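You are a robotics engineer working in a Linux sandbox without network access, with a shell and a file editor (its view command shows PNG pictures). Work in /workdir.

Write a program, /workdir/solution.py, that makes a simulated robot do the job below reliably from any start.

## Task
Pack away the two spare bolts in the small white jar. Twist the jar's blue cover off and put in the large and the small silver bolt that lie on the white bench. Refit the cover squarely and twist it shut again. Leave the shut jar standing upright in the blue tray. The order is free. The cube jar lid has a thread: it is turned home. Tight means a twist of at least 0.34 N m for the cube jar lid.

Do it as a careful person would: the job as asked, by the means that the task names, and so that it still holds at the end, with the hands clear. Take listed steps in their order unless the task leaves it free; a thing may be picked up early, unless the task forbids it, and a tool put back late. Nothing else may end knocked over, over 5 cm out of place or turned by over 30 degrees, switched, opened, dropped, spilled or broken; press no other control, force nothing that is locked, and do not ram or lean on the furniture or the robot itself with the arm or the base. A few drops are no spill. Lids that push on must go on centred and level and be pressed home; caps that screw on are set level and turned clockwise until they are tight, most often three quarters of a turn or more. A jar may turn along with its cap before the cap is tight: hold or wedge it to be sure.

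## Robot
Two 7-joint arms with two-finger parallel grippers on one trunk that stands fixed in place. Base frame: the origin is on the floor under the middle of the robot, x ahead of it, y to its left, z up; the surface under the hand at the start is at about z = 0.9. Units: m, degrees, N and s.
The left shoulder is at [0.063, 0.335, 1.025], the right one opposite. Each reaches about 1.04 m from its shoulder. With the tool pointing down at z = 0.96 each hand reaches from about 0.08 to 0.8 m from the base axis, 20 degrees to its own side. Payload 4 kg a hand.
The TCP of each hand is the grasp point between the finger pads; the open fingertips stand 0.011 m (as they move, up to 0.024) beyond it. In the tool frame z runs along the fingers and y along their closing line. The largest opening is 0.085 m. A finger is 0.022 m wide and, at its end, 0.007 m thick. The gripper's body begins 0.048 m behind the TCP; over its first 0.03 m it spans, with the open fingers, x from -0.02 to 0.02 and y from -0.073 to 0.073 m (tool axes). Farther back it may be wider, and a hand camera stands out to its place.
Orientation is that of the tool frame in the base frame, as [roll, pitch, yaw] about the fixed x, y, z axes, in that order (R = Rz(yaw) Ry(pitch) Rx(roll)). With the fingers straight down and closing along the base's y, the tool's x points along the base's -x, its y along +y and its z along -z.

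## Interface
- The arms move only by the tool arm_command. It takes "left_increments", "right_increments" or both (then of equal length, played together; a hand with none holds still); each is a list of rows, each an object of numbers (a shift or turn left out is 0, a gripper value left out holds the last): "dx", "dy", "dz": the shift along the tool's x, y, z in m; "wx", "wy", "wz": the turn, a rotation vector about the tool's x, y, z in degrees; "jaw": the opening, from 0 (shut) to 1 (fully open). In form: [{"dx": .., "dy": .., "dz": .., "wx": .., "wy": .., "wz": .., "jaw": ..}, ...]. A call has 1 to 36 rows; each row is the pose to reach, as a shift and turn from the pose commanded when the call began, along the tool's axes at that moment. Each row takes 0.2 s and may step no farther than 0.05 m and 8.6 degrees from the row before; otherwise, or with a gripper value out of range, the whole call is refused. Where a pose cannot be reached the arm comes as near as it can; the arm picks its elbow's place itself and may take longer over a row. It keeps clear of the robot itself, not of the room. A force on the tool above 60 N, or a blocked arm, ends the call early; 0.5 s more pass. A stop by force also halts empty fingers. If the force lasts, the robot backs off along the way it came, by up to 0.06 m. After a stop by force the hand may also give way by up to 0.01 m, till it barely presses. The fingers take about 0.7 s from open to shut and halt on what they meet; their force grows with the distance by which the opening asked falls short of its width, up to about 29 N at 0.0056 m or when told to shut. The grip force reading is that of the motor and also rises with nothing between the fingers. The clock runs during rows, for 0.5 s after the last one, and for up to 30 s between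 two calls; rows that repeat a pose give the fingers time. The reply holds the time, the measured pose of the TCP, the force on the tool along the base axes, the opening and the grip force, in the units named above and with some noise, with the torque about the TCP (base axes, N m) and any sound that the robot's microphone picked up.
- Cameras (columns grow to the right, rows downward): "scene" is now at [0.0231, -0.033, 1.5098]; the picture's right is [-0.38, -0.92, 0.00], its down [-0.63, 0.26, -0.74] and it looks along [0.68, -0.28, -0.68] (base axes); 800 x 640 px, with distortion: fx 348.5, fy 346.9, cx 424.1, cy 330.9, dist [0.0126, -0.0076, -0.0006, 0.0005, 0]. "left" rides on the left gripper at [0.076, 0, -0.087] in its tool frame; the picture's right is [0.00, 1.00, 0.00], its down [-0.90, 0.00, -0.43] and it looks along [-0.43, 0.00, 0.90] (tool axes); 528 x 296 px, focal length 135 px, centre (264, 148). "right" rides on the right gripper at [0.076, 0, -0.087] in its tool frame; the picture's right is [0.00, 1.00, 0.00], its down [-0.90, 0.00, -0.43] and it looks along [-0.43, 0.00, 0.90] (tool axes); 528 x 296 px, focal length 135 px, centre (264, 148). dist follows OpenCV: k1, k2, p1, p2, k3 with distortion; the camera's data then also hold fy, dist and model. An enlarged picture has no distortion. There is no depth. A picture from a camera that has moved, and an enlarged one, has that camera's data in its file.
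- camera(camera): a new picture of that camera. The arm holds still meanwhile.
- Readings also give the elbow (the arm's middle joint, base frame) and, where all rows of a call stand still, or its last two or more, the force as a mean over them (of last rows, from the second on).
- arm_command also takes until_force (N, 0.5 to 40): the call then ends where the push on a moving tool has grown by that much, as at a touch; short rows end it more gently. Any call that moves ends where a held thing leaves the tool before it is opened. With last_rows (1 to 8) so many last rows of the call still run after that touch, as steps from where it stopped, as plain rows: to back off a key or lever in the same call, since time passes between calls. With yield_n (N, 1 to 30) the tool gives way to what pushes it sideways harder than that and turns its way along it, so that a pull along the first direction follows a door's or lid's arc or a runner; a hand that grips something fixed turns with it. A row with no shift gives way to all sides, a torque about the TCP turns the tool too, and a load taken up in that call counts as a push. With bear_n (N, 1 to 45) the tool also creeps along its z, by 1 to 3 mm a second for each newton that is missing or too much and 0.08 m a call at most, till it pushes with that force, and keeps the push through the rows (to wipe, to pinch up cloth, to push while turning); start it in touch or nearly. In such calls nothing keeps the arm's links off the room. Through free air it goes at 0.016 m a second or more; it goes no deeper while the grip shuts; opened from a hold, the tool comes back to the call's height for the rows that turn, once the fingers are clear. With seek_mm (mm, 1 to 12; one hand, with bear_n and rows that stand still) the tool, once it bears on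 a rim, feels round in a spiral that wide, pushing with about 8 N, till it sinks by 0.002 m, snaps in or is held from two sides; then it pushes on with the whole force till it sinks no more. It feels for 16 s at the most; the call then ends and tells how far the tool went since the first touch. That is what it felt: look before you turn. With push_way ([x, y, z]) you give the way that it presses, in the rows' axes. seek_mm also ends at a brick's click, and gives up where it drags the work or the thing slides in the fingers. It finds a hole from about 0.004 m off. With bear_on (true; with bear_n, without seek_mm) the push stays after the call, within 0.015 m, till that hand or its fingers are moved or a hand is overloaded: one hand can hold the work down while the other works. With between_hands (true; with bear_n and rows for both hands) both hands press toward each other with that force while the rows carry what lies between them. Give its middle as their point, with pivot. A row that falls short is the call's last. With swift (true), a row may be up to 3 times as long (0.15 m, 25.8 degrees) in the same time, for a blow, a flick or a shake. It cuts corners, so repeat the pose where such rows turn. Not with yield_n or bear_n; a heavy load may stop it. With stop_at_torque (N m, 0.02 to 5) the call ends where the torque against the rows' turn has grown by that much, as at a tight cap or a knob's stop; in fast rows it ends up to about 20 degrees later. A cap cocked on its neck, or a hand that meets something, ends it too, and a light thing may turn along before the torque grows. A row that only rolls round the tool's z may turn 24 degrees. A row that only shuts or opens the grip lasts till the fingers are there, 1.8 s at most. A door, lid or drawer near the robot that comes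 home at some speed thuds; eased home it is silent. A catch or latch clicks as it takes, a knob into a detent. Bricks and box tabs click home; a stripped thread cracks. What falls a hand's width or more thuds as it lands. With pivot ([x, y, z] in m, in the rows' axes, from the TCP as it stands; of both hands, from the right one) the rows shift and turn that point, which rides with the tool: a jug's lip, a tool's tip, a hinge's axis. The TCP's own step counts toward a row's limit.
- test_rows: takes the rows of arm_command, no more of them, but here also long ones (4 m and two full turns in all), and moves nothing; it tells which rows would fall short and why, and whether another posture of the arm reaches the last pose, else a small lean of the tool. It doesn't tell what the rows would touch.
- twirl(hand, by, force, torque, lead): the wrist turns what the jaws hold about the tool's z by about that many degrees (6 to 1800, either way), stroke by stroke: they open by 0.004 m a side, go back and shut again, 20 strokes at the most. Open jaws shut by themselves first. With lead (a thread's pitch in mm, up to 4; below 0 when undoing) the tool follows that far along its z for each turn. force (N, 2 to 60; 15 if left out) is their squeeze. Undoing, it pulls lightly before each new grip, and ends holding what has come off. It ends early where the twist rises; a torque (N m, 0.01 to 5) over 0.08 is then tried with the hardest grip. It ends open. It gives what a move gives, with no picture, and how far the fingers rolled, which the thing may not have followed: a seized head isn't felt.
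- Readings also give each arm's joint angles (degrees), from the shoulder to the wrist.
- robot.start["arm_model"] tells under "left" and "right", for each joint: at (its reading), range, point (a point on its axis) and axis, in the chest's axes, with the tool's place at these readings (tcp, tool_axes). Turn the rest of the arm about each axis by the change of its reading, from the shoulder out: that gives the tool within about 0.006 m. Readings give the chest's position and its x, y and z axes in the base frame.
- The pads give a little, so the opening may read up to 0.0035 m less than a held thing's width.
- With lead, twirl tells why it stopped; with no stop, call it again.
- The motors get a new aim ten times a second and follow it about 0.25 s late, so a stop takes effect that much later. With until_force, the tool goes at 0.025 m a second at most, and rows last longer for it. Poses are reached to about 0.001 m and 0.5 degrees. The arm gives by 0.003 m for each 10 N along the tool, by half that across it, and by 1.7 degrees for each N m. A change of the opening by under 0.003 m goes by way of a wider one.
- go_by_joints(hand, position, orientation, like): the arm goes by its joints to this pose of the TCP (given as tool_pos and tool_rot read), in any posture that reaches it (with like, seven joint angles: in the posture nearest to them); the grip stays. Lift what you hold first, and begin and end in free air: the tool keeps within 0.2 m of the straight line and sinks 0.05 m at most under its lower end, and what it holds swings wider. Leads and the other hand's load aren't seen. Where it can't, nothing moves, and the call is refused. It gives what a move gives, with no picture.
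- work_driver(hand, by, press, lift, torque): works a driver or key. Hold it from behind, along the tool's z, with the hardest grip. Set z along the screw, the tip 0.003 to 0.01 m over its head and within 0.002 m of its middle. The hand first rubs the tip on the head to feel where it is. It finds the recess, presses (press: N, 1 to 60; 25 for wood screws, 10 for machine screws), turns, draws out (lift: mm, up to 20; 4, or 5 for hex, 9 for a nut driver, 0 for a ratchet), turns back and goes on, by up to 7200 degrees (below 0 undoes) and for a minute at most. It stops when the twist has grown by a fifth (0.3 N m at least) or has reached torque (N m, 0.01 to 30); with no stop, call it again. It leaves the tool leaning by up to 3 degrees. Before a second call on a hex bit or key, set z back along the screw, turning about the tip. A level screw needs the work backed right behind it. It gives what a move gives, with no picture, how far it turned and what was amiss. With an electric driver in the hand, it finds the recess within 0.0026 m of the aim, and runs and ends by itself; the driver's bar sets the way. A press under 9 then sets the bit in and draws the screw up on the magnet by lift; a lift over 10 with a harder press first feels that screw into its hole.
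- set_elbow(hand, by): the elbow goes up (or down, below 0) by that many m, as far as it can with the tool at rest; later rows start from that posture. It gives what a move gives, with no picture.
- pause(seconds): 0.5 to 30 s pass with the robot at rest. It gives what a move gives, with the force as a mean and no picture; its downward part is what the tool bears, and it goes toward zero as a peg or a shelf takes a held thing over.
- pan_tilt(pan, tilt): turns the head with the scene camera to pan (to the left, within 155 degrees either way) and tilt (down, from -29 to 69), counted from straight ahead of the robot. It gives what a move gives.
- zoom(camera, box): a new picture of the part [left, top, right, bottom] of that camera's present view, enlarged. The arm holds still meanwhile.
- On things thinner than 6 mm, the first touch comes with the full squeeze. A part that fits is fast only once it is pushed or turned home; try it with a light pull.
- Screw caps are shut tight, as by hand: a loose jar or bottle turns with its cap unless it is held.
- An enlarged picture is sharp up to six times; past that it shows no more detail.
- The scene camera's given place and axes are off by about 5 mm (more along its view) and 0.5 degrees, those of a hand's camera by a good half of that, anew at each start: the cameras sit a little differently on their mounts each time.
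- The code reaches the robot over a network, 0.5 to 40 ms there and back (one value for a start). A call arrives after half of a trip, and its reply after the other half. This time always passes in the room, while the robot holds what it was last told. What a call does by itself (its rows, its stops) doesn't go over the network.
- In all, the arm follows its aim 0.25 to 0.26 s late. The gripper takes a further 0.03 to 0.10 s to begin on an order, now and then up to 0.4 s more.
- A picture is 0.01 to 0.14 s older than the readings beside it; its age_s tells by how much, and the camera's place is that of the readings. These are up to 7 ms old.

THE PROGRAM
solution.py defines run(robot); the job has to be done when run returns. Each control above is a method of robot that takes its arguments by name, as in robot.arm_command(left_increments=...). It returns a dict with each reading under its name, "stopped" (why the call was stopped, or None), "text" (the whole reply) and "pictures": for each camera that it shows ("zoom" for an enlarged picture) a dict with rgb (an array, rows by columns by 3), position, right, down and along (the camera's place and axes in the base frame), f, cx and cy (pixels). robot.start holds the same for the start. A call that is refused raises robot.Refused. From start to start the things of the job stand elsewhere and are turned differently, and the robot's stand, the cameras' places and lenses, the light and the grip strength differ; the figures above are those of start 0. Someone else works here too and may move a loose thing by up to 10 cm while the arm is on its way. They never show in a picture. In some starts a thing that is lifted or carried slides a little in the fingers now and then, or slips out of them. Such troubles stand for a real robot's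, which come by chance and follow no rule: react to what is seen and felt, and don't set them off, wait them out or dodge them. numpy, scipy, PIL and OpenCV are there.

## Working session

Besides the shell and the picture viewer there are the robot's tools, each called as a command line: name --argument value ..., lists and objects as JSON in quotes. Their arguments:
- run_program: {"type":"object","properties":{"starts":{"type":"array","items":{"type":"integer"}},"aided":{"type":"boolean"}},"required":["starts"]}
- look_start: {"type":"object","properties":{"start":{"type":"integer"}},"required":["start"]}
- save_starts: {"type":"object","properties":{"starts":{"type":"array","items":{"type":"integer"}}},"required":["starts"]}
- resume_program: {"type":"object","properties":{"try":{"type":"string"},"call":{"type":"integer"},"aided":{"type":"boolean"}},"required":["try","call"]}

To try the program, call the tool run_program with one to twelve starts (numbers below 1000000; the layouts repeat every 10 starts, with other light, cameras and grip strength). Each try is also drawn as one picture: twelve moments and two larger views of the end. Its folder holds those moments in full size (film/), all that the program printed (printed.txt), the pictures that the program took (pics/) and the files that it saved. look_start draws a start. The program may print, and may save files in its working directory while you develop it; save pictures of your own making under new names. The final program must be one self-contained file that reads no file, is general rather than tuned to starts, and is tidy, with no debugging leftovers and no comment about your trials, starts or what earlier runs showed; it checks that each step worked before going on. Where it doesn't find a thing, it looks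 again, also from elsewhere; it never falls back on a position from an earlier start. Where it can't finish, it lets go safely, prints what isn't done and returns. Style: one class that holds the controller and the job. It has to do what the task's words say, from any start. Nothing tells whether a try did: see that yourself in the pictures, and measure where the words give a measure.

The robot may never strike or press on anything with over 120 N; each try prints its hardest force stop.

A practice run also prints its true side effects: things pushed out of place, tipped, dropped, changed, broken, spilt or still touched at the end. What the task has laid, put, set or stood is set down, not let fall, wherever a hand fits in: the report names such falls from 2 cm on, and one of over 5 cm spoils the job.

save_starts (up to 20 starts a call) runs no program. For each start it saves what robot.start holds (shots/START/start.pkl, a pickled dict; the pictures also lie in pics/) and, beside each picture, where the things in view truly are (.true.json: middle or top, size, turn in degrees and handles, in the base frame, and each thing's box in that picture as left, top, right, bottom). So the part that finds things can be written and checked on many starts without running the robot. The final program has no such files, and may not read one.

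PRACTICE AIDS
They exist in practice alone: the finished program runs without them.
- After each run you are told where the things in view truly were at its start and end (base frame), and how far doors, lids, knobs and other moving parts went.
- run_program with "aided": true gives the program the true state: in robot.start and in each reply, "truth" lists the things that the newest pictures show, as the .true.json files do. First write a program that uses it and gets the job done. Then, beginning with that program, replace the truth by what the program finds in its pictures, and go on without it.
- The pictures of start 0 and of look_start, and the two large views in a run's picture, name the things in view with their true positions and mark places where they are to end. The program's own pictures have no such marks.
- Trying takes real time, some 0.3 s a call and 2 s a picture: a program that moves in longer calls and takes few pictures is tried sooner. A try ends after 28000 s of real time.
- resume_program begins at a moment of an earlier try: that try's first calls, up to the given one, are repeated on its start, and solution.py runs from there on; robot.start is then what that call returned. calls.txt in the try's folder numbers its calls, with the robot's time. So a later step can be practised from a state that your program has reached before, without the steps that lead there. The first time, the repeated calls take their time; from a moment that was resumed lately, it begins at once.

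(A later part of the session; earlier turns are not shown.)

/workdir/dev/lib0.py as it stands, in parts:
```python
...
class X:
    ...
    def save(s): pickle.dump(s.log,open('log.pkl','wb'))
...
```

```bash
cd /workdir; ls runs/024_start200; ls runs/024_start200/pics | wc -l; ls runs/024_start200/pics | grep png | tr '\n' ' ' | cut -c1-1500; echo; sed -n '1,3p;150,175p' runs/024_start200/calls.txt | cut -c1-260; cat dev/mont.py
```

```text
calls.txt
film
film.png
pics
printed.txt
solution.py
78
000_left.png 000_right.png 000_scene.png 006_scene.png 007_zoom.png 008_zoom.png 009_zoom.png 013_zoom.png 015_zoom.png 019_zoom.png 026_zoom.png 028_zoom.png 032_zoom.png 036_scene.png 037_zoom.png 038_zoom.png 039_zoom.png 043_zoom.png 049_zoom.png 051_zoom.png 066_zoom.png 111_zoom.png 114_zoom.png 123_zoom.png 131_zoom.png 137_zoom.png 140_zoom.png 148_zoom.png 156_zoom.png 162_zoom.png 167_zoom.png 171_zoom.png 172_zoom.png 214_zoom.png 221_zoom.png 229_scene.png 230_zoom.png 231_zoom.png 232_zoom.png 

1 5.3 s go_by_joints
2 10.3 s go_by_joints
3 11.5 s pan_tilt
150 298.6 s arm_command
151 300.1 s arm_command
152 305.0 s arm_command
153 306.4 s arm_command
154 309.3 s arm_command
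155 310.9 s arm_command
156 315.9 s arm_command
157 317.2 s arm_command
158 320.1 s arm_command
159 321.6 s arm_command
160 326.5 s arm_command
161 328.7 s arm_command
162 331.6 s arm_command
163 333.3 s arm_command
164 335.5 s arm_command
165 336.4 s arm_command
166 337.9 s arm_command
167 339.4 s arm_command
168 345.5 s arm_command
169 346.5 s arm_command
170 348.0 s arm_command
171 349.1 s arm_command
172 350.9 s arm_command
173 353.0 s arm_command
174 354.1 s arm_command
175 357.8 s go_by_joints
import sys
from PIL import Image, ImageDraw
def mont(files,out,cols=3,w=None):
    ims=[Image.open(f).convert('RGB') for f in files]
    if w: ims=[i.resize((w,int(i.height*w/i.width)),Image.LANCZOS) for i in ims]
    W=max(i.width for i in ims); rows=[ims[k:k+cols] for k in range(0,len(ims),cols)]
    H=[max(i.height for i in r) for r in rows]
    M=Image.new('RGB',(W*min(cols,len(ims)),sum(H))); y=0; d=ImageDraw.Draw(M); n=0
    for r,h in zip(rows,H):
        for k,i in enumerate(r):
            M.paste(i,(k*W,y)); d.text((k*W+3,y+3),'/'.join(files[n].split('/')[-3::2]),fill=(255,0,0)); n+=1
        y+=h
    M.save(out)
if __name__=='__main__':
    mont(sys.argv[4:],sys.argv[1],int(sys.argv[2]),int(sys.argv[3]) or None)
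```

View /workdir/runs/024_start204/film.png

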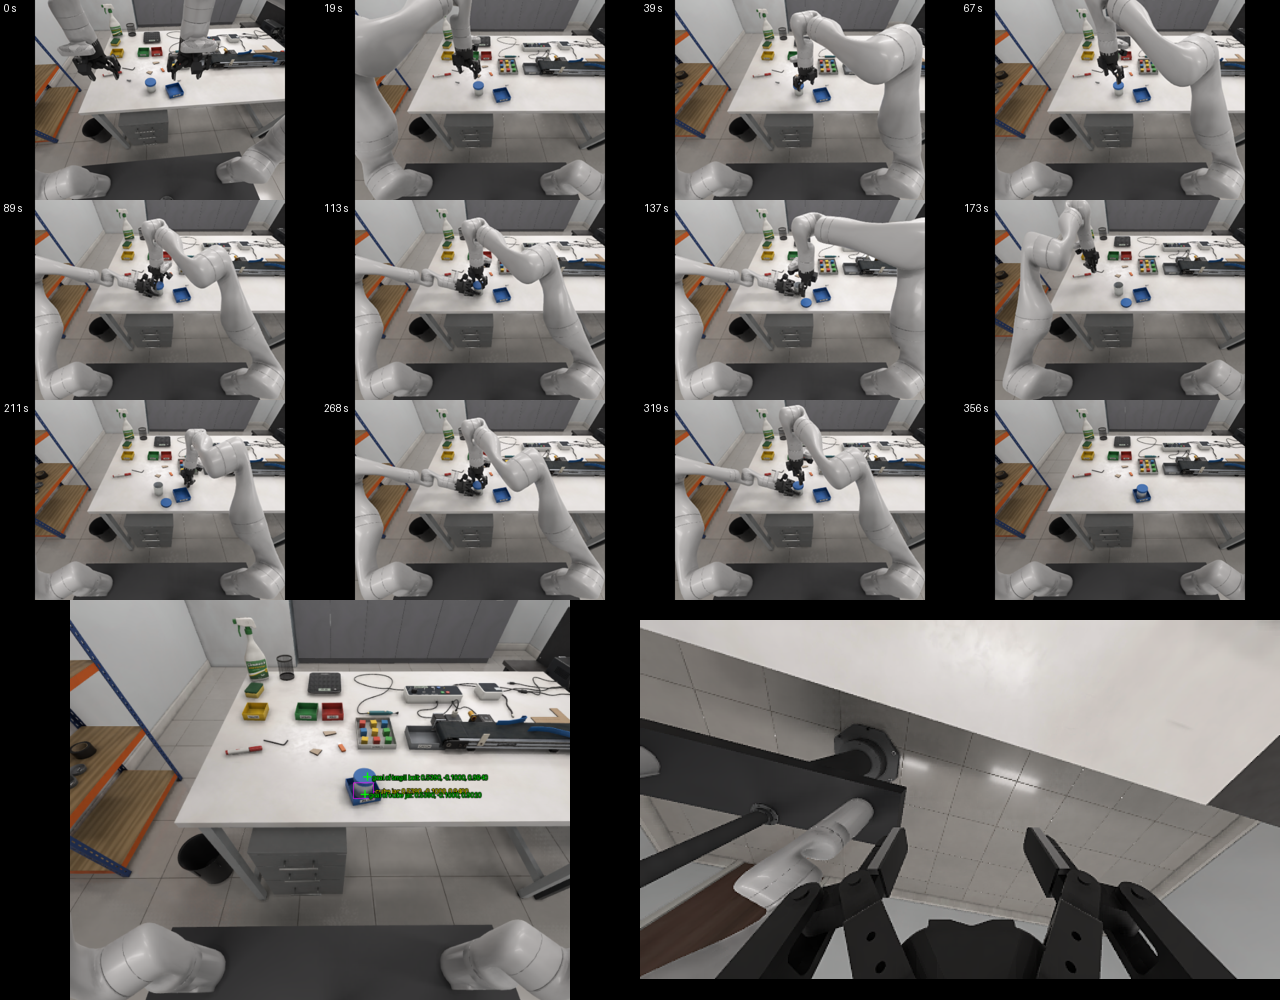

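```bash
cd /workdir; cat > dev/chk.py <<'E'
import sys,glob,os,json
import numpy as np
from PIL import Image, ImageDraw
run=sys.argv[1]
ds=sorted(glob.glob(f'runs/{run}_start*'))
W=300
M=Image.new('RGB',(W*4,W*((len(ds)+3)//4))); d=ImageDraw.Draw(M)
N=Image.new('RGB',(W*4,W*((len(ds)+3)//4))); e=ImageDraw.Draw(N)
import cv2
for k,r in enumerate(ds):
    z=sorted(glob.glob(r+'/pics/*_zoom.png'))
    im=Image.open(z[int(sys.argv[2]) if len(sys.argv)>2 else -7]).convert('RGB')
    h=im.height; x=(im.width-h)//2
    im=im.crop((x,0,x+h,h)).resize((W,W),Image.LANCZOS)
    M.paste(im,((k%4)*W,(k//4)*W)); d.text(((k%4)*W+3,(k//4)*W+3),r[-8:],fill=(255,0,0))
    # end view: the zoom with the tray
    best=None
    for f in z[-3:]:
        a=np.asarray(Image.open(f).convert('RGB')).astype(int)
        m=((a[...,2]-a[...,0]>45)&(a[...,2]>1.15*a[...,1])).astype('u1')
        m=cv2.morphologyEx(m,cv2.MORPH_CLOSE,np.ones((25,25),'u1'))
        n,l,s,c=cv2.connectedComponentsWithStats(m)
        for i in range(1,n):
            edge=s[i,0]<3 or s[i,0]+s[i,2]>a.shape[1]-3
            sc=s[i,4]*(0.3 if edge else 1)
            if best is None or sc>best[0]: best=(sc,f,c[i])
    im=Image.open(best[1]).convert('RGB'); cx,cy=best[2]
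    im=im.crop((int(cx-130),int(cy-140),int(cx+130),int(cy+120))).resize((W,W),Image.LANCZOS)
    N.paste(im,((k%4)*W,(k//4)*W)); e.text(((k%4)*W+3,(k//4)*W+3),r[-8:],fill=(255,0,0))
M.save(f'dev/in_{run}.png'); N.save(f'dev/end_{run}.png')
E
python3 dev/chk.py 024; cat runs/024_start*/printed.txt | sort | uniq -c
```

```text
     12 Done: both bolts are in the jar, its lid is tight and it stands in the blue tray.
```

View /workdir/dev/in_024.png

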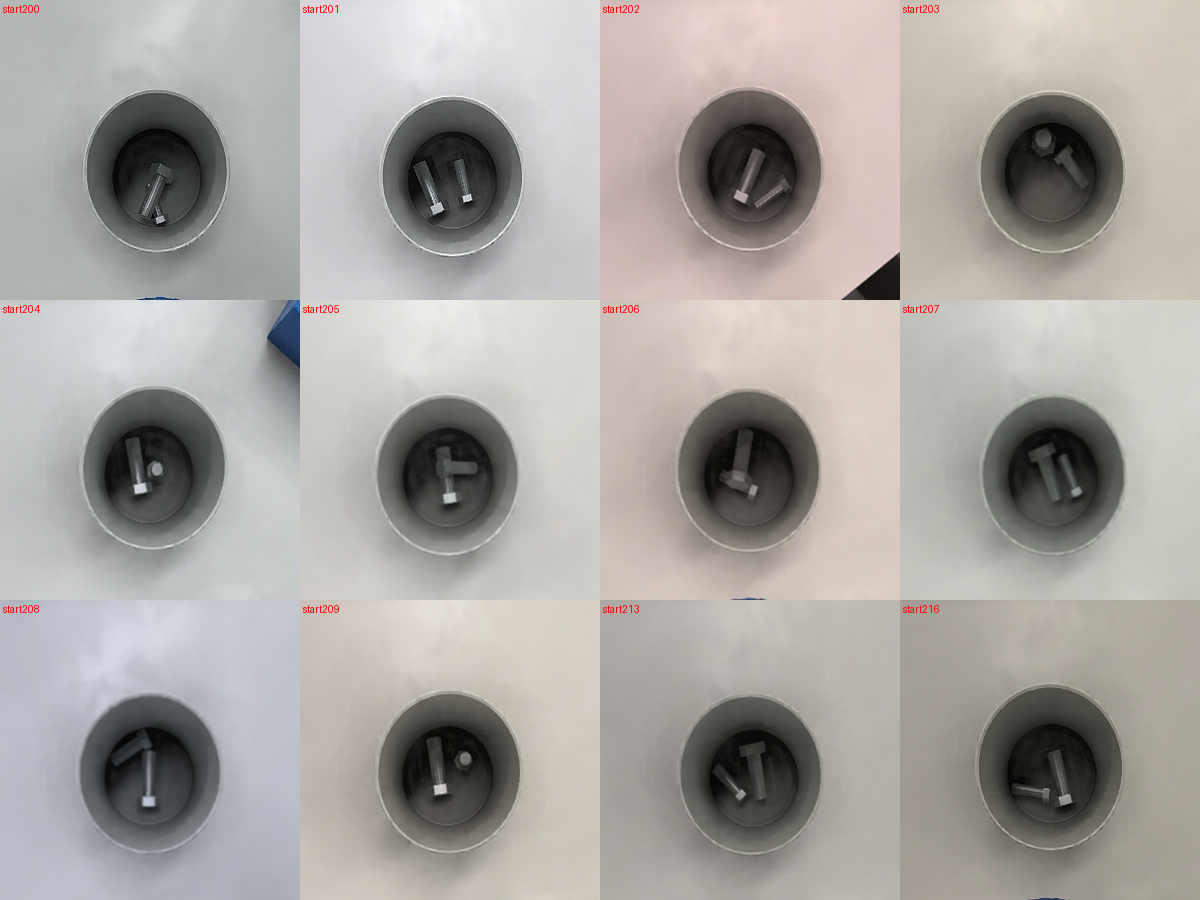

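View /workdir/dev/end_024.png

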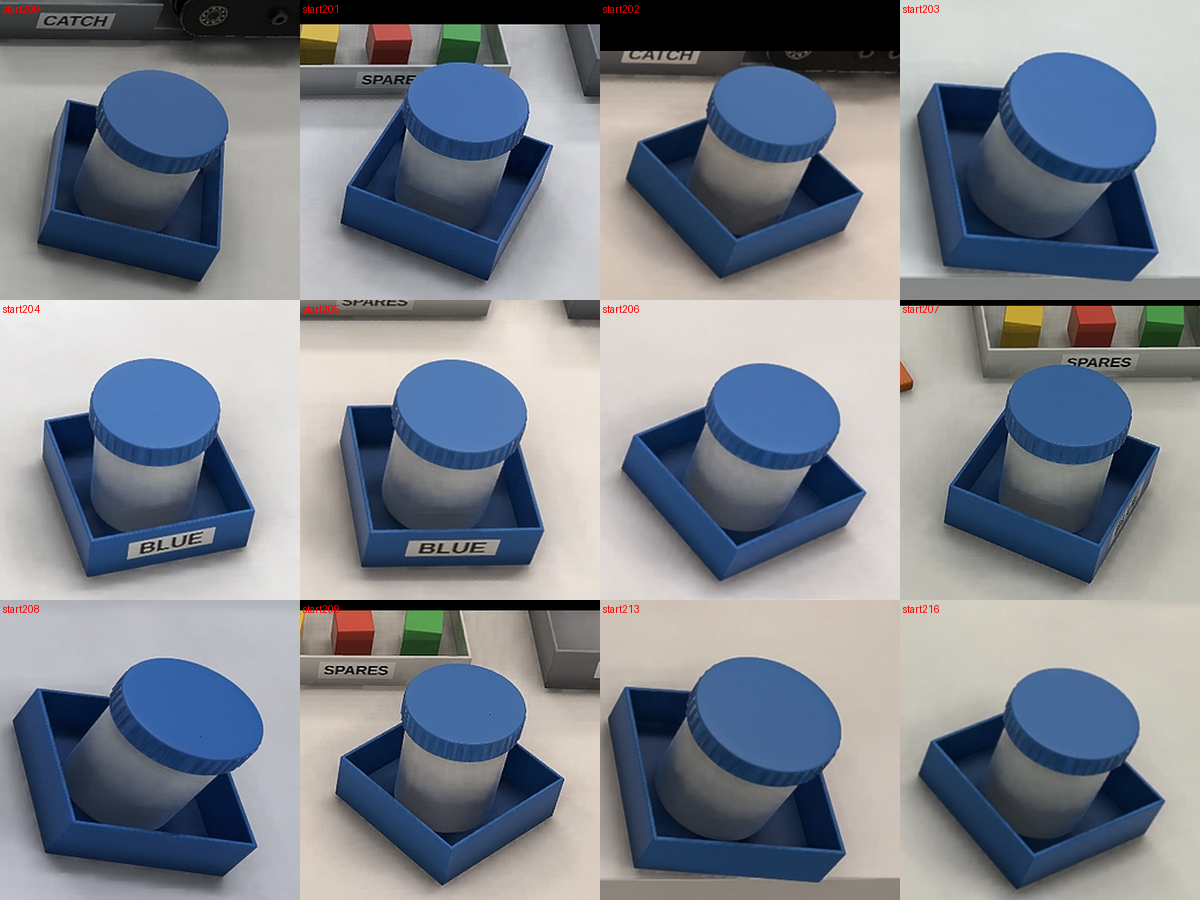

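run_program --starts '[1370,5921,48712,77303,90454,123455,250016,314157,420988,555559,687312,999997]'

```text
start 1370: the program ran to its end; ended at 407 s after 200 calls; force stops 0; side effects: none; picture: runs/025_start1370/film.png
truly, at the start (base frame, m): cube jar middle [0.47, 0.1, 0.938], turned -90.0 degrees; large bolt middle [0.536, 0.107, 0.907], turned 171.0 degrees; small bolt middle [0.397, -0.138, 0.905], turned -38.0 degrees; blue tray top [0.515, -0.309, 0.902], turned -18.0 degrees; cube jar lid middle [0.47, 0.1, 0.971], turned -90.0 degrees; blue tray middle [0.515, -0.309, 0.916], turned -18.0 degrees; green cube middle [0.7, -0.172, 0.915], turned -100.0 degrees; fibreboard offcut middle [0.653, 0.113, 0.903], turned -125.0 degrees; red cube middle [0.7, -0.125, 0.915], turned -89.0 degrees; yellow cube middle [0.7, -0.078, 0.915], turned -102.0 degrees; catch tray middle [0.72, -0.324, 0.916], turned -92.0 degrees; usb stick middle [0.676, 0.015, 0.904], turned -70.0 degrees; green cube middle [0.758, -0.172, 0.915], turned -85.0 degrees; yellow cube middle [0.758, -0.125, 0.915], turned -98.0 degrees
truly, at the end (base frame, m): cube jar middle [0.517, -0.309, 0.94], turned -92.0 degrees; blue tray top [0.515, -0.309, 0.902], turned -18.0 degrees; cube jar lid middle [0.517, -0.309, 0.974], turned -172.0 degrees; marker pen middle [0.65, 0.39, 0.909], turned -78.0 degrees; belt conveyor middle [0.735, -0.702, 0.941], turned -92.0 degrees; blue tray middle [0.515, -0.309, 0.916], turned -18.0 degrees
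Done: both bolts are in the jar, its lid is tight and it stands in the blue tray.

start 5921: the program ran to its end; ended at 351 s after 178 calls; force stops 0; side effects: none; picture: runs/025_start5921/film.png
truly, at the start (base frame, m): cube jar middle [0.52, 0.05, 0.938], turned -90.0 degrees; large bolt middle [0.408, 0.275, 0.907], turned 26.0 degrees; small bolt middle [0.381, 0.07, 0.905], turned -40.0 degrees; blue tray top [0.615, -0.194, 0.902], turned 60.0 degrees; cube jar lid middle [0.52, 0.05, 0.971], turned -90.0 degrees; blue tray middle [0.615, -0.194, 0.916], turned 60.0 degrees; marker pen middle [0.7, 0.34, 0.909], turned -78.0 degrees; usb stick middle [0.726, -0.035, 0.904], turned -70.0 degrees; fibreboard offcut middle [0.703, 0.063, 0.903], turned -125.0 degrees
truly, at the end (base frame, m): cube jar middle [0.616, -0.193, 0.94], turned -92.0 degrees; large bolt middle [0.603, -0.177, 0.921], turned 118.0 degrees; small bolt middle [0.602, -0.203, 0.91], turned 135.0 degrees; blue tray top [0.615, -0.194, 0.902], turned 60.0 degrees
Done: both bolts are in the jar, its lid is tight and it stands in the blue tray.

start 48712: the program ran to its end; ended at 404 s after 198 calls; force stops 0; side effects: none; picture: runs/025_start48712/film.png
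truly, at the start (base frame, m): cube jar middle [0.57, 0.1, 0.938], turned -90.0 degrees; large bolt middle [0.675, 0.259, 0.907], turned -98.0 degrees; small bolt middle [0.439, 0.016, 0.905], turned 166.0 degrees; blue tray top [0.638, -0.332, 0.902], turned 25.0 degrees; cube jar lid middle [0.57, 0.1, 0.971], turned -90.0 degrees; blue tray middle [0.638, -0.332, 0.916], turned 25.0 degrees
truly, at the end (base frame, m): cube jar middle [0.639, -0.333, 0.94], turned -91.0 degrees; blue tray top [0.638, -0.332, 0.902], turned 25.0 degrees; cube jar lid middle [0.639, -0.333, 0.974], turned -145.0 degrees
Done: both bolts are in the jar, its lid is tight and it stands in the blue tray.

start 77303: the program ran to its end; ended at 368 s after 179 calls; force stops 0; side effects: none; picture: runs/025_start77303/film.png
truly, at the start (base frame, m): cube jar middle [0.47, 0.05, 0.938], turned -90.0 degrees; large bolt middle [0.46, 0.27, 0.907], turned -168.0 degrees; small bolt middle [0.46, -0.064, 0.905], turned -111.0 degrees; blue tray top [0.369, -0.321, 0.902], turned -5.0 degrees; cube jar lid middle [0.47, 0.05, 0.971], turned -90.0 degrees; blue tray middle [0.369, -0.321, 0.916], turned -5.0 degrees; fibreboard offcut middle [0.653, 0.063, 0.903], turned -125.0 degrees; usb stick middle [0.676, -0.035, 0.904], turned -70.0 degrees; yellow cube middle [0.7, -0.128, 0.915], turned -102.0 degrees; red cube middle [0.7, -0.175, 0.915], turned -89.0 degrees; green cube middle [0.7, -0.222, 0.915], turned -100.0 degrees; marker pen middle [0.65, 0.34, 0.909], turned -78.0 degrees
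truly, at the end (base frame, m): cube jar middle [0.371, -0.322, 0.94], turned -92.0 degrees; large bolt middle [0.374, -0.31, 0.913], turned 118.0 degrees; blue tray top [0.369, -0.321, 0.902], turned -5.0 degrees; cube jar lid middle [0.371, -0.322, 0.974], turned -117.0 degrees; blue tray middle [0.369, -0.321, 0.916], turned -5.0 degrees; belt conveyor middle [0.735, -0.752, 0.941], turned -92.0 degrees; marker pen middle [0.65, 0.34, 0.909], turned -78.0 degrees
Done: both bolts are in the jar, its lid is tight and it stands in the blue tray.

start 90454: the program ran to its end; ended at 365 s after 178 calls; force stops 0; side effects: none; picture: runs/025_start90454/film.png
truly, at the start (base frame, m): cube jar middle [0.57, 0.05, 0.938], turned -90.0 degrees; large bolt middle [0.671, 0.213, 0.907], turned 68.0 degrees; blue tray top [0.539, -0.1, 0.902], turned -77.0 degrees; blue tray middle [0.539, -0.1, 0.916], turned -77.0 degrees; cube jar lid middle [0.57, 0.05, 0.971], turned -90.0 degrees
truly, at the end (base frame, m): cube jar middle [0.538, -0.099, 0.94], turned -91.0 degrees; blue tray top [0.539, -0.1, 0.902], turned -77.0 degrees
Done: both bolts are in the jar, its lid is tight and it stands in the blue tray.

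start 123455: the program ran to its end; ended at 355 s after 173 calls; force stops 0; side effects: none; picture: runs/025_start123455/film.png
truly, at the start (base frame, m): cube jar middle [0.47, 0.05, 0.938], turned -90.0 degrees; large bolt middle [0.349, -0.007, 0.907], turned -8.0 degrees; small bolt middle [0.508, -0.04, 0.905], turned 133.0 degrees; blue tray top [0.509, -0.191, 0.902], turned -89.0 degrees; cube jar lid middle [0.47, 0.05, 0.971], turned -90.0 degrees; blue tray middle [0.509, -0.191, 0.916], turned -89.0 degrees; fibreboard offcut middle [0.653, 0.063, 0.903], turned -125.0 degrees; usb stick middle [0.676, -0.035, 0.904], turned -70.0 degrees; yellow cube middle [0.7, -0.128, 0.915], turned -102.0 degrees; red cube middle [0.7, -0.175, 0.915], turned -89.0 degrees; green cube middle [0.7, -0.222, 0.915], turned -100.0 degrees; marker pen middle [0.65, 0.34, 0.909], turned -78.0 degrees
truly, at the end (base frame, m): cube jar middle [0.509, -0.191, 0.94], turned -91.0 degrees; large bolt middle [0.507, -0.19, 0.913], turned 95.0 degrees; blue tray top [0.509, -0.191, 0.902], turned -89.0 degrees; belt conveyor middle [0.735, -0.752, 0.941], turned -92.0 degrees; marker pen middle [0.65, 0.34, 0.909], turned -78.0 degrees
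Done: both bolts are in the jar, its lid is tight and it stands in the blue tray.

start 250016: the program ran to its end; ended at 350 s after 177 calls; force stops 0; side effects: none; picture: runs/025_start250016/film.png
truly, at the start (base frame, m): cube jar middle [0.57, 0.05, 0.938], turned -90.0 degrees; large bolt middle [0.435, 0.315, 0.907], turned -64.0 degrees; small bolt middle [0.54, -0.169, 0.905], turned -14.0 degrees; blue tray top [0.497, -0.306, 0.902], turned 25.0 degrees; cube jar lid middle [0.57, 0.05, 0.971], turned -90.0 degrees; blue tray middle [0.497, -0.306, 0.916], turned 25.0 degrees
truly, at the end (base frame, m): cube jar middle [0.497, -0.306, 0.94], turned -92.0 degrees; large bolt middle [0.496, -0.301, 0.917], turned -58.0 degrees; blue tray top [0.497, -0.306, 0.902], turned 25.0 degrees; cube jar lid middle [0.497, -0.306, 0.974], turned -56.0 degrees; blue tray middle [0.497, -0.306, 0.916], turned 25.0 degrees
Done: both bolts are in the jar, its lid is tight and it stands in the blue tray.

start 314157: the program ran to its end; ended at 352 s after 181 calls; force stops 0; side effects: none; picture: runs/025_start314157/film.png
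truly, at the start (base frame, m): cube jar middle [0.52, 0.0, 0.938], turned -90.0 degrees; large bolt middle [0.411, 0.113, 0.907], turned -129.0 degrees; blue tray top [0.599, -0.177, 0.902], turned -31.0 degrees; cube jar lid middle [0.52, 0.0, 0.971], turned -90.0 degrees; blue tray middle [0.599, -0.177, 0.916], turned -31.0 degrees
truly, at the end (base frame, m): cube jar middle [0.6, -0.176, 0.94], turned -92.0 degrees; large bolt middle [0.6, -0.176, 0.913], turned 93.0 degrees; blue tray top [0.599, -0.177, 0.902], turned -31.0 degrees
Done: both bolts are in the jar, its lid is tight and it stands in the blue tray.

start 420988: the program ran to its end; ended at 376 s after 190 calls; force stops 0; side effects: none; picture: runs/025_start420988/film.png
truly, at the start (base frame, m): cube jar middle [0.47, 0.05, 0.938], turned -90.0 degrees; large bolt middle [0.507, 0.155, 0.907], turned 11.0 degrees; small bolt middle [0.458, 0.123, 0.905], turned 169.0 degrees; blue tray top [0.429, -0.48, 0.902], turned -9.0 degrees; cube jar lid middle [0.47, 0.05, 0.971], turned -90.0 degrees; fibreboard offcut middle [0.653, 0.063, 0.903], turned -125.0 degrees; marker pen middle [0.65, 0.34, 0.909], turned -78.0 degrees; blue tray middle [0.429, -0.48, 0.916], turned -9.0 degrees
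truly, at the end (base frame, m): cube jar middle [0.429, -0.48, 0.94], turned -92.0 degrees; large bolt middle [0.419, -0.482, 0.913], turned -43.0 degrees; blue tray top [0.429, -0.48, 0.902], turned -9.0 degrees; cube jar lid middle [0.429, -0.48, 0.974], turned -70.0 degrees; blue tray middle [0.429, -0.48, 0.916], turned -9.0 degrees; belt conveyor middle [0.735, -0.752, 0.941], turned -92.0 degrees; marker pen middle [0.65, 0.34, 0.909], turned -78.0 degrees
Done: both bolts are in the jar, its lid is tight and it stands in the blue tray.

start 555559: the program ran to its end; ended at 372 s after 179 calls; force stops 0; side effects: none; picture: runs/025_start555559/film.png
truly, at the start (base frame, m): cube jar middle [0.52, 0.1, 0.938], turned -90.0 degrees; large bolt middle [0.411, 0.247, 0.907], turned 1.0 degrees; small bolt middle [0.408, -0.054, 0.905], turned 50.0 degrees; blue tray top [0.605, -0.171, 0.902], turned 37.0 degrees; cube jar lid middle [0.52, 0.1, 0.971], turned -90.0 degrees; blue tray middle [0.605, -0.171, 0.916], turned 37.0 degrees; fibreboard offcut middle [0.703, 0.113, 0.903], turned -125.0 degrees; usb stick middle [0.726, 0.015, 0.904], turned -70.0 degrees
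truly, at the end (base frame, m): cube jar middle [0.605, -0.172, 0.94], turned -91.0 degrees; large bolt middle [0.59, -0.165, 0.921], turned 154.0 degrees; blue tray top [0.605, -0.171, 0.902], turned 37.0 degrees
Done: both bolts are in the jar, its lid is tight and it stands in the blue tray.

start 687312: the program ran to its end; ended at 407 s after 198 calls; force stops 0; side effects: none; picture: runs/025_start687312/film.png
truly, at the start (base frame, m): cube jar middle [0.57, 0.1, 0.938], turned -90.0 degrees; large bolt middle [0.675, 0.259, 0.907], turned -98.0 degrees; small bolt middle [0.439, 0.016, 0.905], turned 166.0 degrees; blue tray top [0.638, -0.332, 0.902], turned 25.0 degrees; cube jar lid middle [0.57, 0.1, 0.971], turned -90.0 degrees; blue tray middle [0.638, -0.332, 0.916], turned 25.0 degrees
truly, at the end (base frame, m): cube jar middle [0.639, -0.331, 0.94], turned -93.0 degrees; blue tray top [0.638, -0.332, 0.902], turned 25.0 degrees; cube jar lid middle [0.639, -0.331, 0.974], turned -145.0 degrees
Done: both bolts are in the jar, its lid is tight and it stands in the blue tray.

start 999997: the program ran to its end; ended at 370 s after 183 calls; force stops 0; side effects: none; picture: runs/025_start999997/film.png
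truly, at the start (base frame, m): cube jar middle [0.52, 0.0, 0.938], turned -90.0 degrees; large bolt middle [0.411, 0.113, 0.907], turned -129.0 degrees; blue tray top [0.599, -0.177, 0.902], turned -31.0 degrees; cube jar lid middle [0.52, 0.0, 0.971], turned -90.0 degrees; blue tray middle [0.599, -0.177, 0.916], turned -31.0 degrees; fibreboard offcut middle [0.703, 0.013, 0.903], turned -125.0 degrees
truly, at the end (base frame, m): cube jar middle [0.6, -0.176, 0.94], turned -92.0 degrees; large bolt middle [0.583, -0.181, 0.911], turned 123.0 degrees; blue tray top [0.599, -0.177, 0.902], turned -31.0 degrees
Done: both bolts are in the jar, its lid is tight and it stands in the blue tray.
```

```bash
cd /workdir; python3 dev/chk.py 025; cat runs/025_start*/printed.txt | sort | uniq -c; python3 - <<'E'
from PIL import Image
a=Image.open('dev/in_025.png').resize((880,660),Image.LANCZOS); b=Image.open('dev/end_025.png').resize((880,660),Image.LANCZOS)
m=Image.new('RGB',(880,1320)); m.paste(a,(0,0)); m.paste(b,(0,660)); m.save('dev/both_025.png')
E
```

```text
     12 Done: both bolts are in the jar, its lid is tight and it stands in the blue tray.
```

View /workdir/dev/both_025.png

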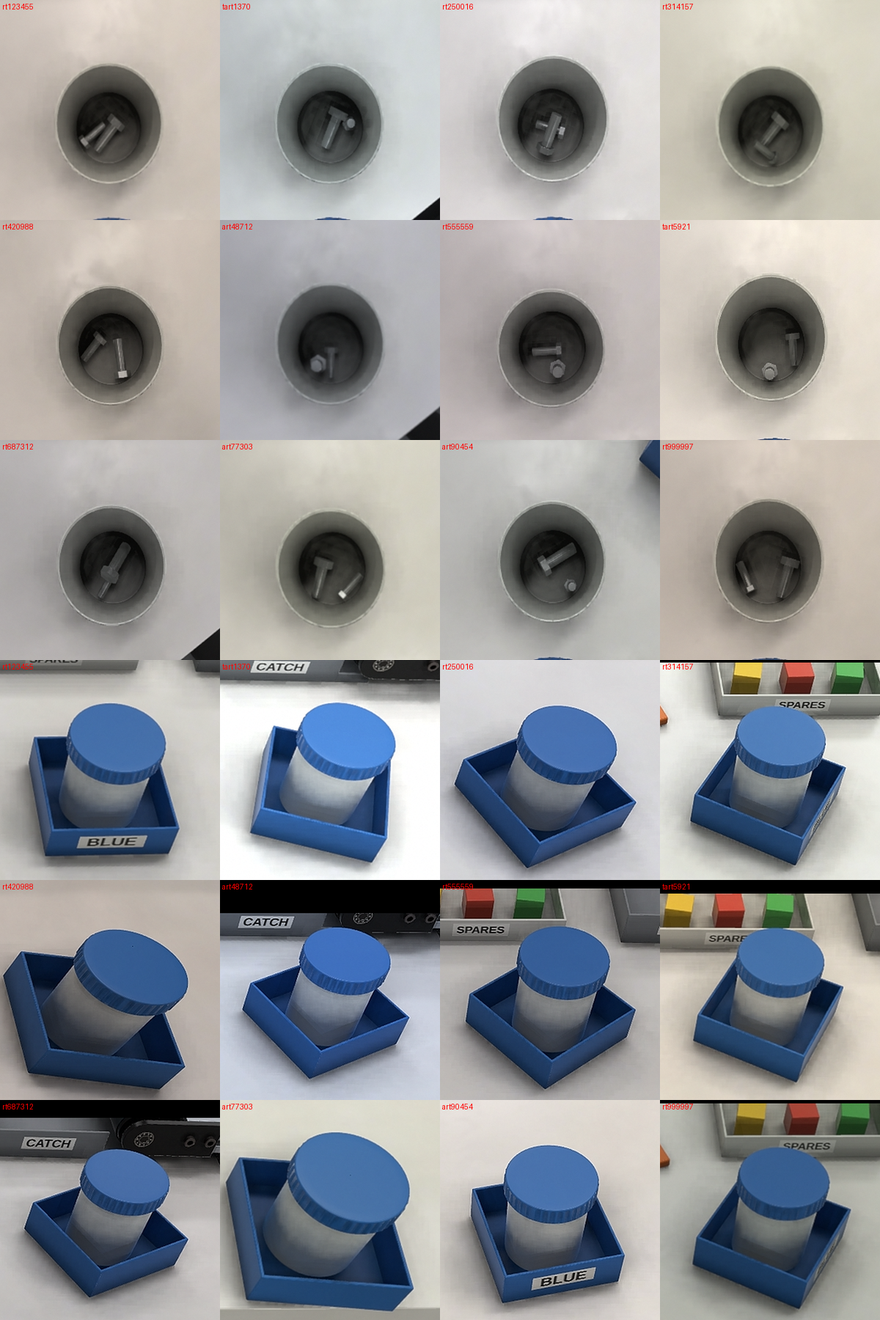

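```bash
cd /workdir; python3 - <<'E'
import glob
from PIL import Image, ImageOps
z=sorted(glob.glob('runs/025_start687312/pics/*_zoom.png'))
ims=[]
for f in (z[-10],z[-7]):
    im=Image.open(f).convert('RGB'); h=im.height; cx=im.width//2; cy=int(h*0.58); r=int(h*0.2)
    ims.append(ImageOps.autocontrast(im.crop((cx-r,cy-r,cx+r,cy+r))).resize((400,400),Image.LANCZOS))
m=Image.new('RGB',(800,400)); m.paste(ims[0],(0,0)); m.paste(ims[1],(400,0)); m.save('dev/one.png')
E
ls runs | sed 's/_start.*//' | uniq -c | tail -8; d=$(ls -d runs/023_* | head -1); ls $d; grep -n -i "turn_lid" $d/log.txt | tail -3 | cut -c1-260; grep -n "0.7" $d/log.txt | grep -i torque | tail -3 | cut -c1-400
```

```text
     12 018
      1 019
     12 020
     12 021
     12 022
     12 023
     12 024
     12 025
calls.txt
film
film.png
log.txt
pics
pics.pkl
printed.txt
solution.py
446:    = turn_lid  (35.2941 True) cpu0.0
453:237 t490 shut_jar/turn_lid/move r p[0.4687 0.1022 0.9822] az-64 F[-1.1 0.4 -0.4] T[0.0 0.03 -0.08] w0.0690 q[53 43 15 56 -10 83 -104] STOP:stopped in row 21 (right hand): the torque grew by the amount asked; the commanded pose is
458:    = turn_lid  (18.7640 True) cpu0.0
```

View /workdir/dev/one.png

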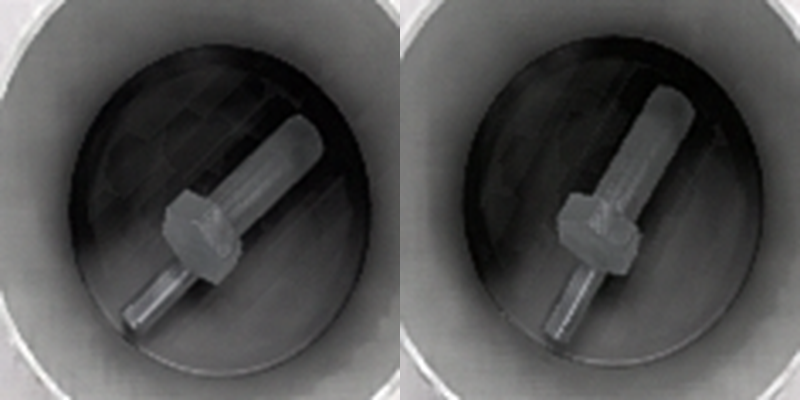

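```bash
cd /workdir; for d in runs/023_*; do grep "shut_jar/turn_lid" $d/log.txt | tail -1 | sed 's/.*STOP:/STOP:/; s/row [0-9]*/row N/' | cut -c1-80; done | sort | uniq -c; md5sum solution.py runs/024_start200/solution.py runs/025_start1370/solution.py
```

```text
     12 STOP:stopped in row N (right hand): the torque grew by the amount asked; the com
bd4021620e7c5324784c46995cd62207  solution.py
bd4021620e7c5324784c46995cd62207  runs/024_start200/solution.py
bd4021620e7c5324784c46995cd62207  runs/025_start1370/solution.py
```

run_program --starts '[230,241,252,263,274,285,296,307,318,329,334,348]'

```text
start 230: the program ran to its end; ended at 407 s after 200 calls; force stops 0; side effects: none; picture: runs/026_start230/film.png
truly, at the start (base frame, m): cube jar middle [0.47, 0.1, 0.938], turned -90.0 degrees; large bolt middle [0.536, 0.107, 0.907], turned 171.0 degrees; small bolt middle [0.397, -0.138, 0.905], turned -38.0 degrees; blue tray top [0.515, -0.309, 0.902], turned -18.0 degrees; cube jar lid middle [0.47, 0.1, 0.971], turned -90.0 degrees; blue tray middle [0.515, -0.309, 0.916], turned -18.0 degrees; fibreboard offcut middle [0.653, 0.113, 0.903], turned -125.0 degrees; red cube middle [0.7, -0.125, 0.915], turned -89.0 degrees; green cube middle [0.7, -0.172, 0.915], turned -100.0 degrees; yellow cube middle [0.7, -0.078, 0.915], turned -102.0 degrees; usb stick middle [0.676, 0.015, 0.904], turned -70.0 degrees
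truly, at the end (base frame, m): cube jar middle [0.515, -0.309, 0.94], turned -92.0 degrees; blue tray top [0.515, -0.309, 0.902], turned -18.0 degrees; cube jar lid middle [0.515, -0.309, 0.974], turned -84.0 degrees; marker pen middle [0.65, 0.39, 0.909], turned -78.0 degrees; belt conveyor middle [0.735, -0.702, 0.941], turned -92.0 degrees; blue tray middle [0.515, -0.309, 0.916], turned -18.0 degrees
Done: both bolts are in the jar, its lid is tight and it stands in the blue tray.

start 241: the program ran to its end; ended at 352 s after 178 calls; force stops 0; side effects: none; picture: runs/026_start241/film.png
truly, at the start (base frame, m): cube jar middle [0.52, 0.05, 0.938], turned -90.0 degrees; large bolt middle [0.408, 0.275, 0.907], turned 26.0 degrees; small bolt middle [0.381, 0.07, 0.905], turned -40.0 degrees; blue tray top [0.615, -0.194, 0.902], turned 60.0 degrees; cube jar lid middle [0.52, 0.05, 0.971], turned -90.0 degrees; blue tray middle [0.615, -0.194, 0.916], turned 60.0 degrees; marker pen middle [0.7, 0.34, 0.909], turned -78.0 degrees; fibreboard offcut middle [0.703, 0.063, 0.903], turned -125.0 degrees; hex key middle [0.77, 0.23, 0.902], turned -110.0 degrees; usb stick middle [0.726, -0.035, 0.904], turned -70.0 degrees
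truly, at the end (base frame, m): cube jar middle [0.616, -0.194, 0.94], turned -92.0 degrees; large bolt middle [0.603, -0.181, 0.921], turned 139.0 degrees; small bolt middle [0.615, -0.2, 0.911], turned -57.0 degrees; blue tray top [0.615, -0.194, 0.902], turned 60.0 degrees
Done: both bolts are in the jar, its lid is tight and it stands in the blue tray.

start 252: the program ran to its end; ended at 399 s after 197 calls; force stops 0; side effects: none; picture: runs/026_start252/film.png
truly, at the start (base frame, m): cube jar middle [0.57, 0.1, 0.938], turned -90.0 degrees; large bolt middle [0.675, 0.259, 0.907], turned -98.0 degrees; small bolt middle [0.439, 0.016, 0.905], turned 166.0 degrees; blue tray top [0.638, -0.332, 0.902], turned 26.0 degrees; cube jar lid middle [0.57, 0.1, 0.971], turned -90.0 degrees
truly, at the end (base frame, m): cube jar middle [0.637, -0.332, 0.94], turned -92.0 degrees; blue tray top [0.638, -0.332, 0.902], turned 26.0 degrees; cube jar lid middle [0.637, -0.332, 0.974], turned -161.0 degrees
Done: both bolts are in the jar, its lid is tight and it stands in the blue tray.

start 263: the program ran to its end; ended at 352 s after 177 calls; force stops 0; side effects: none; picture: runs/026_start263/film.png
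truly, at the start (base frame, m): cube jar middle [0.47, 0.05, 0.938], turned -90.0 degrees; large bolt middle [0.46, 0.27, 0.907], turned -168.0 degrees; small bolt middle [0.46, -0.064, 0.905], turned -111.0 degrees; blue tray top [0.369, -0.321, 0.902], turned -5.0 degrees; cube jar lid middle [0.47, 0.05, 0.971], turned -90.0 degrees; blue tray middle [0.369, -0.321, 0.916], turned -5.0 degrees; usb stick middle [0.676, -0.035, 0.904], turned -70.0 degrees; yellow cube middle [0.7, -0.128, 0.915], turned -102.0 degrees; red cube middle [0.7, -0.175, 0.915], turned -89.0 degrees; fibreboard offcut middle [0.653, 0.063, 0.903], turned -125.0 degrees; green cube middle [0.7, -0.222, 0.915], turned -100.0 degrees
truly, at the end (base frame, m): cube jar middle [0.371, -0.321, 0.94], turned -91.0 degrees; large bolt middle [0.364, -0.321, 0.913], turned 131.0 degrees; blue tray top [0.369, -0.321, 0.902], turned -5.0 degrees; cube jar lid middle [0.371, -0.321, 0.974], turned -117.0 degrees; blue tray middle [0.369, -0.321, 0.916], turned -5.0 degrees; belt conveyor middle [0.735, -0.752, 0.941], turned -92.0 degrees; marker pen middle [0.65, 0.34, 0.909], turned -78.0 degrees
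Done: both bolts are in the jar, its lid is tight and it stands in the blue tray.

start 274: the program ran to its end; ended at 359 s after 178 calls; force stops 0; side effects: none; picture: runs/026_start274/film.png
truly, at the start (base frame, m): cube jar middle [0.57, 0.05, 0.938], turned -90.0 degrees; large bolt middle [0.671, 0.213, 0.907], turned 68.0 degrees; small bolt middle [0.642, -0.15, 0.905], turned -65.0 degrees; blue tray top [0.539, -0.1, 0.902], turned -77.0 degrees; cube jar lid middle [0.57, 0.05, 0.971], turned -90.0 degrees; blue tray middle [0.539, -0.1, 0.916], turned -77.0 degrees
truly, at the end (base frame, m): cube jar middle [0.539, -0.101, 0.94], turned -92.0 degrees; blue tray top [0.539, -0.1, 0.902], turned -77.0 degrees
Done: both bolts are in the jar, its lid is tight and it stands in the blue tray.

start 285: the program ran to its end; ended at 337 s after 171 calls; force stops 0; side effects: none; picture: runs/026_start285/film.png
truly, at the start (base frame, m): cube jar middle [0.47, 0.05, 0.938], turned -90.0 degrees; large bolt middle [0.349, -0.007, 0.907], turned -8.0 degrees; small bolt middle [0.508, -0.04, 0.905], turned 133.0 degrees; blue tray top [0.509, -0.191, 0.902], turned -88.0 degrees; cube jar lid middle [0.47, 0.05, 0.971], turned -90.0 degrees; blue tray middle [0.509, -0.191, 0.916], turned -88.0 degrees; fibreboard offcut middle [0.653, 0.064, 0.903], turned -125.0 degrees
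truly, at the end (base frame, m): cube jar middle [0.51, -0.191, 0.94], turned -92.0 degrees; large bolt middle [0.508, -0.193, 0.913], turned 53.0 degrees; blue tray top [0.509, -0.191, 0.902], turned -88.0 degrees; belt conveyor middle [0.735, -0.752, 0.941], turned -92.0 degrees; marker pen middle [0.65, 0.34, 0.909], turned -78.0 degrees
Done: both bolts are in the jar, its lid is tight and it stands in the blue tray.

start 296: the program ran to its end; ended at 358 s after 177 calls; force stops 0; side effects: none; picture: runs/026_start296/film.png
truly, at the start (base frame, m): cube jar middle [0.57, 0.05, 0.938], turned -90.0 degrees; large bolt middle [0.435, 0.315, 0.907], turned -64.0 degrees; small bolt middle [0.54, -0.169, 0.905], turned -14.0 degrees; blue tray top [0.497, -0.306, 0.902], turned 25.0 degrees; cube jar lid middle [0.57, 0.05, 0.971], turned -90.0 degrees; blue tray middle [0.497, -0.306, 0.916], turned 25.0 degrees; marker pen middle [0.75, 0.34, 0.909], turned -78.0 degrees
truly, at the end (base frame, m): cube jar middle [0.497, -0.306, 0.94], turned -91.0 degrees; large bolt middle [0.506, -0.314, 0.911], turned -148.0 degrees; blue tray top [0.497, -0.306, 0.902], turned 25.0 degrees; cube jar lid middle [0.497, -0.306, 0.974], turned -55.0 degrees; blue tray middle [0.497, -0.306, 0.916], turned 25.0 degrees
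Done: both bolts are in the jar, its lid is tight and it stands in the blue tray.

start 307: the program ran to its end; ended at 351 s after 181 calls; force stops 0; side effects: none; picture: runs/026_start307/film.png
truly, at the start (base frame, m): cube jar middle [0.52, 0.0, 0.938], turned -90.0 degrees; large bolt middle [0.411, 0.113, 0.907], turned -129.0 degrees; blue tray top [0.599, -0.177, 0.902], turned -31.0 degrees; cube jar lid middle [0.52, 0.0, 0.971], turned -90.0 degrees; blue tray middle [0.599, -0.177, 0.916], turned -31.0 degrees
truly, at the end (base frame, m): cube jar middle [0.6, -0.178, 0.94], turned -92.0 degrees; blue tray top [0.599, -0.177, 0.902], turned -31.0 degrees
Done: both bolts are in the jar, its lid is tight and it stands in the blue tray.

start 318: the program ran to its end; ended at 372 s after 190 calls; force stops 0; side effects: none; picture: runs/026_start318/film.png
truly, at the start (base frame, m): cube jar middle [0.47, 0.05, 0.938], turned -90.0 degrees; large bolt middle [0.507, 0.155, 0.907], turned 11.0 degrees; small bolt middle [0.458, 0.123, 0.905], turned 169.0 degrees; blue tray top [0.429, -0.48, 0.902], turned -9.0 degrees; cube jar lid middle [0.47, 0.05, 0.971], turned -90.0 degrees; fibreboard offcut middle [0.653, 0.063, 0.903], turned -125.0 degrees; usb stick middle [0.676, -0.035, 0.904], turned -70.0 degrees; yellow cube middle [0.7, -0.128, 0.915], turned -102.0 degrees; red cube middle [0.7, -0.175, 0.915], turned -89.0 degrees; green cube middle [0.7, -0.222, 0.915], turned -100.0 degrees; blue tray middle [0.429, -0.48, 0.916], turned -9.0 degrees
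truly, at the end (base frame, m): cube jar middle [0.43, -0.48, 0.94], turned -92.0 degrees; blue tray top [0.429, -0.48, 0.902], turned -9.0 degrees; cube jar lid middle [0.43, -0.48, 0.974], turned -70.0 degrees; blue tray middle [0.429, -0.48, 0.916], turned -9.0 degrees; belt conveyor middle [0.735, -0.752, 0.941], turned -92.0 degrees; marker pen middle [0.65, 0.34, 0.909], turned -78.0 degrees
Done: both bolts are in the jar, its lid is tight and it stands in the blue tray.

start 329: the program ran to its end; ended at 354 s after 179 calls; force stops 0; side effects: none; picture: runs/026_start329/film.png
truly, at the start (base frame, m): cube jar middle [0.52, 0.1, 0.938], turned -90.0 degrees; large bolt middle [0.411, 0.247, 0.907], turned 1.0 degrees; small bolt middle [0.408, -0.054, 0.905], turned 50.0 degrees; blue tray top [0.605, -0.171, 0.902], turned 37.0 degrees; cube jar lid middle [0.52, 0.1, 0.971], turned -90.0 degrees; blue tray middle [0.605, -0.171, 0.916], turned 37.0 degrees
truly, at the end (base frame, m): cube jar middle [0.606, -0.17, 0.94], turned -92.0 degrees; large bolt middle [0.606, -0.169, 0.913], turned -45.0 degrees; blue tray top [0.605, -0.171, 0.902], turned 37.0 degrees
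Done: both bolts are in the jar, its lid is tight and it stands in the blue tray.

start 334: the program ran to its end; ended at 360 s after 178 calls; force stops 0; side effects: none; picture: runs/026_start334/film.png
truly, at the start (base frame, m): cube jar middle [0.57, 0.05, 0.938], turned -90.0 degrees; large bolt middle [0.671, 0.213, 0.907], turned 68.0 degrees; small bolt middle [0.642, -0.15, 0.905], turned -65.0 degrees; blue tray top [0.539, -0.1, 0.902], turned -77.0 degrees; cube jar lid middle [0.57, 0.05, 0.971], turned -90.0 degrees; blue tray middle [0.539, -0.1, 0.916], turned -77.0 degrees
truly, at the end (base frame, m): cube jar middle [0.54, -0.1, 0.94], turned -92.0 degrees; blue tray top [0.539, -0.1, 0.902], turned -77.0 degrees
Done: both bolts are in the jar, its lid is tight and it stands in the blue tray.

start 348: the program ran to its end; ended at 374 s after 190 calls; force stops 0; side effects: none; picture: runs/026_start348/film.png
truly, at the start (base frame, m): cube jar middle [0.47, 0.05, 0.938], turned -90.0 degrees; large bolt middle [0.507, 0.155, 0.907], turned 11.0 degrees; small bolt middle [0.458, 0.123, 0.905], turned 169.0 degrees; blue tray top [0.429, -0.48, 0.902], turned -9.0 degrees; cube jar lid middle [0.47, 0.05, 0.971], turned -90.0 degrees; blue tray middle [0.429, -0.48, 0.916], turned -9.0 degrees; green cube middle [0.7, -0.222, 0.915], turned -100.0 degrees; red cube middle [0.7, -0.175, 0.915], turned -89.0 degrees; yellow cube middle [0.7, -0.128, 0.915], turned -102.0 degrees; fibreboard offcut middle [0.653, 0.064, 0.903], turned -125.0 degrees; usb stick middle [0.676, -0.035, 0.904], turned -70.0 degrees; green cube middle [0.758, -0.222, 0.915], turned -85.0 degrees; yellow cube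 middle [0.758, -0.175, 0.915], turned -98.0 degrees; catch tray middle [0.72, -0.374, 0.916], turned -92.0 degrees; blue cube middle [0.758, -0.128, 0.915], turned -87.0 degrees; spares tray middle [0.76, -0.175, 0.912], turned -90.0 degrees
truly, at the end (base frame, m): cube jar middle [0.431, -0.481, 0.94], turned -91.0 degrees; large bolt middle [0.433, -0.484, 0.913], turned -46.0 degrees; blue tray top [0.429, -0.48, 0.902], turned -9.0 degrees; cube jar lid middle [0.431, -0.481, 0.974], turned -70.0 degrees; blue tray middle [0.429, -0.48, 0.916], turned -9.0 degrees; belt conveyor middle [0.735, -0.752, 0.941], turned -92.0 degrees; marker pen middle [0.65, 0.34, 0.909], turned -78.0 degrees
Done: both bolts are in the jar, its lid is tight and it stands in the blue tray.
```

```bash
cd /workdir; python3 dev/chk.py 026; cat runs/026_start*/printed.txt | sort | uniq -c; md5sum solution.py runs/026_start230/solution.py; python3 - <<'E'
from PIL import Image
a=Image.open('dev/in_026.png').resize((1000,750),Image.LANCZOS); b=Image.open('dev/end_026.png').resize((1000,750),Image.LANCZOS)
m=Image.new('RGB',(1000,1500)); m.paste(a,(0,0)); m.paste(b,(0,750)); m.save('dev/both_026.png')
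E
cat runs/016_start36/printed.txt | cut -c1-200 | tail -15
```

```text
     12 Done: both bolts are in the jar, its lid is tight and it stands in the blue tray.
bd4021620e7c5324784c46995cd62207  solution.py
bd4021620e7c5324784c46995cd62207  runs/026_start230/solution.py
Looking again: a bolt is no longer where it was seen
Looking again: a bolt is not to be found
calls 328 pics 111
Traceback (most recent call last):
  File "solution.py", line 1027, in run
    try: JarPacker(robot).work()
         ~~~~~~~~~~~~~~~~~~~~~^^
  File "solution.py", line 965, in work
    left = [f'{2 - self.packed} bolt(s) not in the jar'] * (self.packed < 2)
           ~~~~~~~~~~~~~~~~~~~~~~~~~~~~~~~~~~~~~~~~~~~~~~^~~~~~~~~~~~~~~~~~~
TypeError: can't multiply sequence by non-int of type 'numpy.bool'
```

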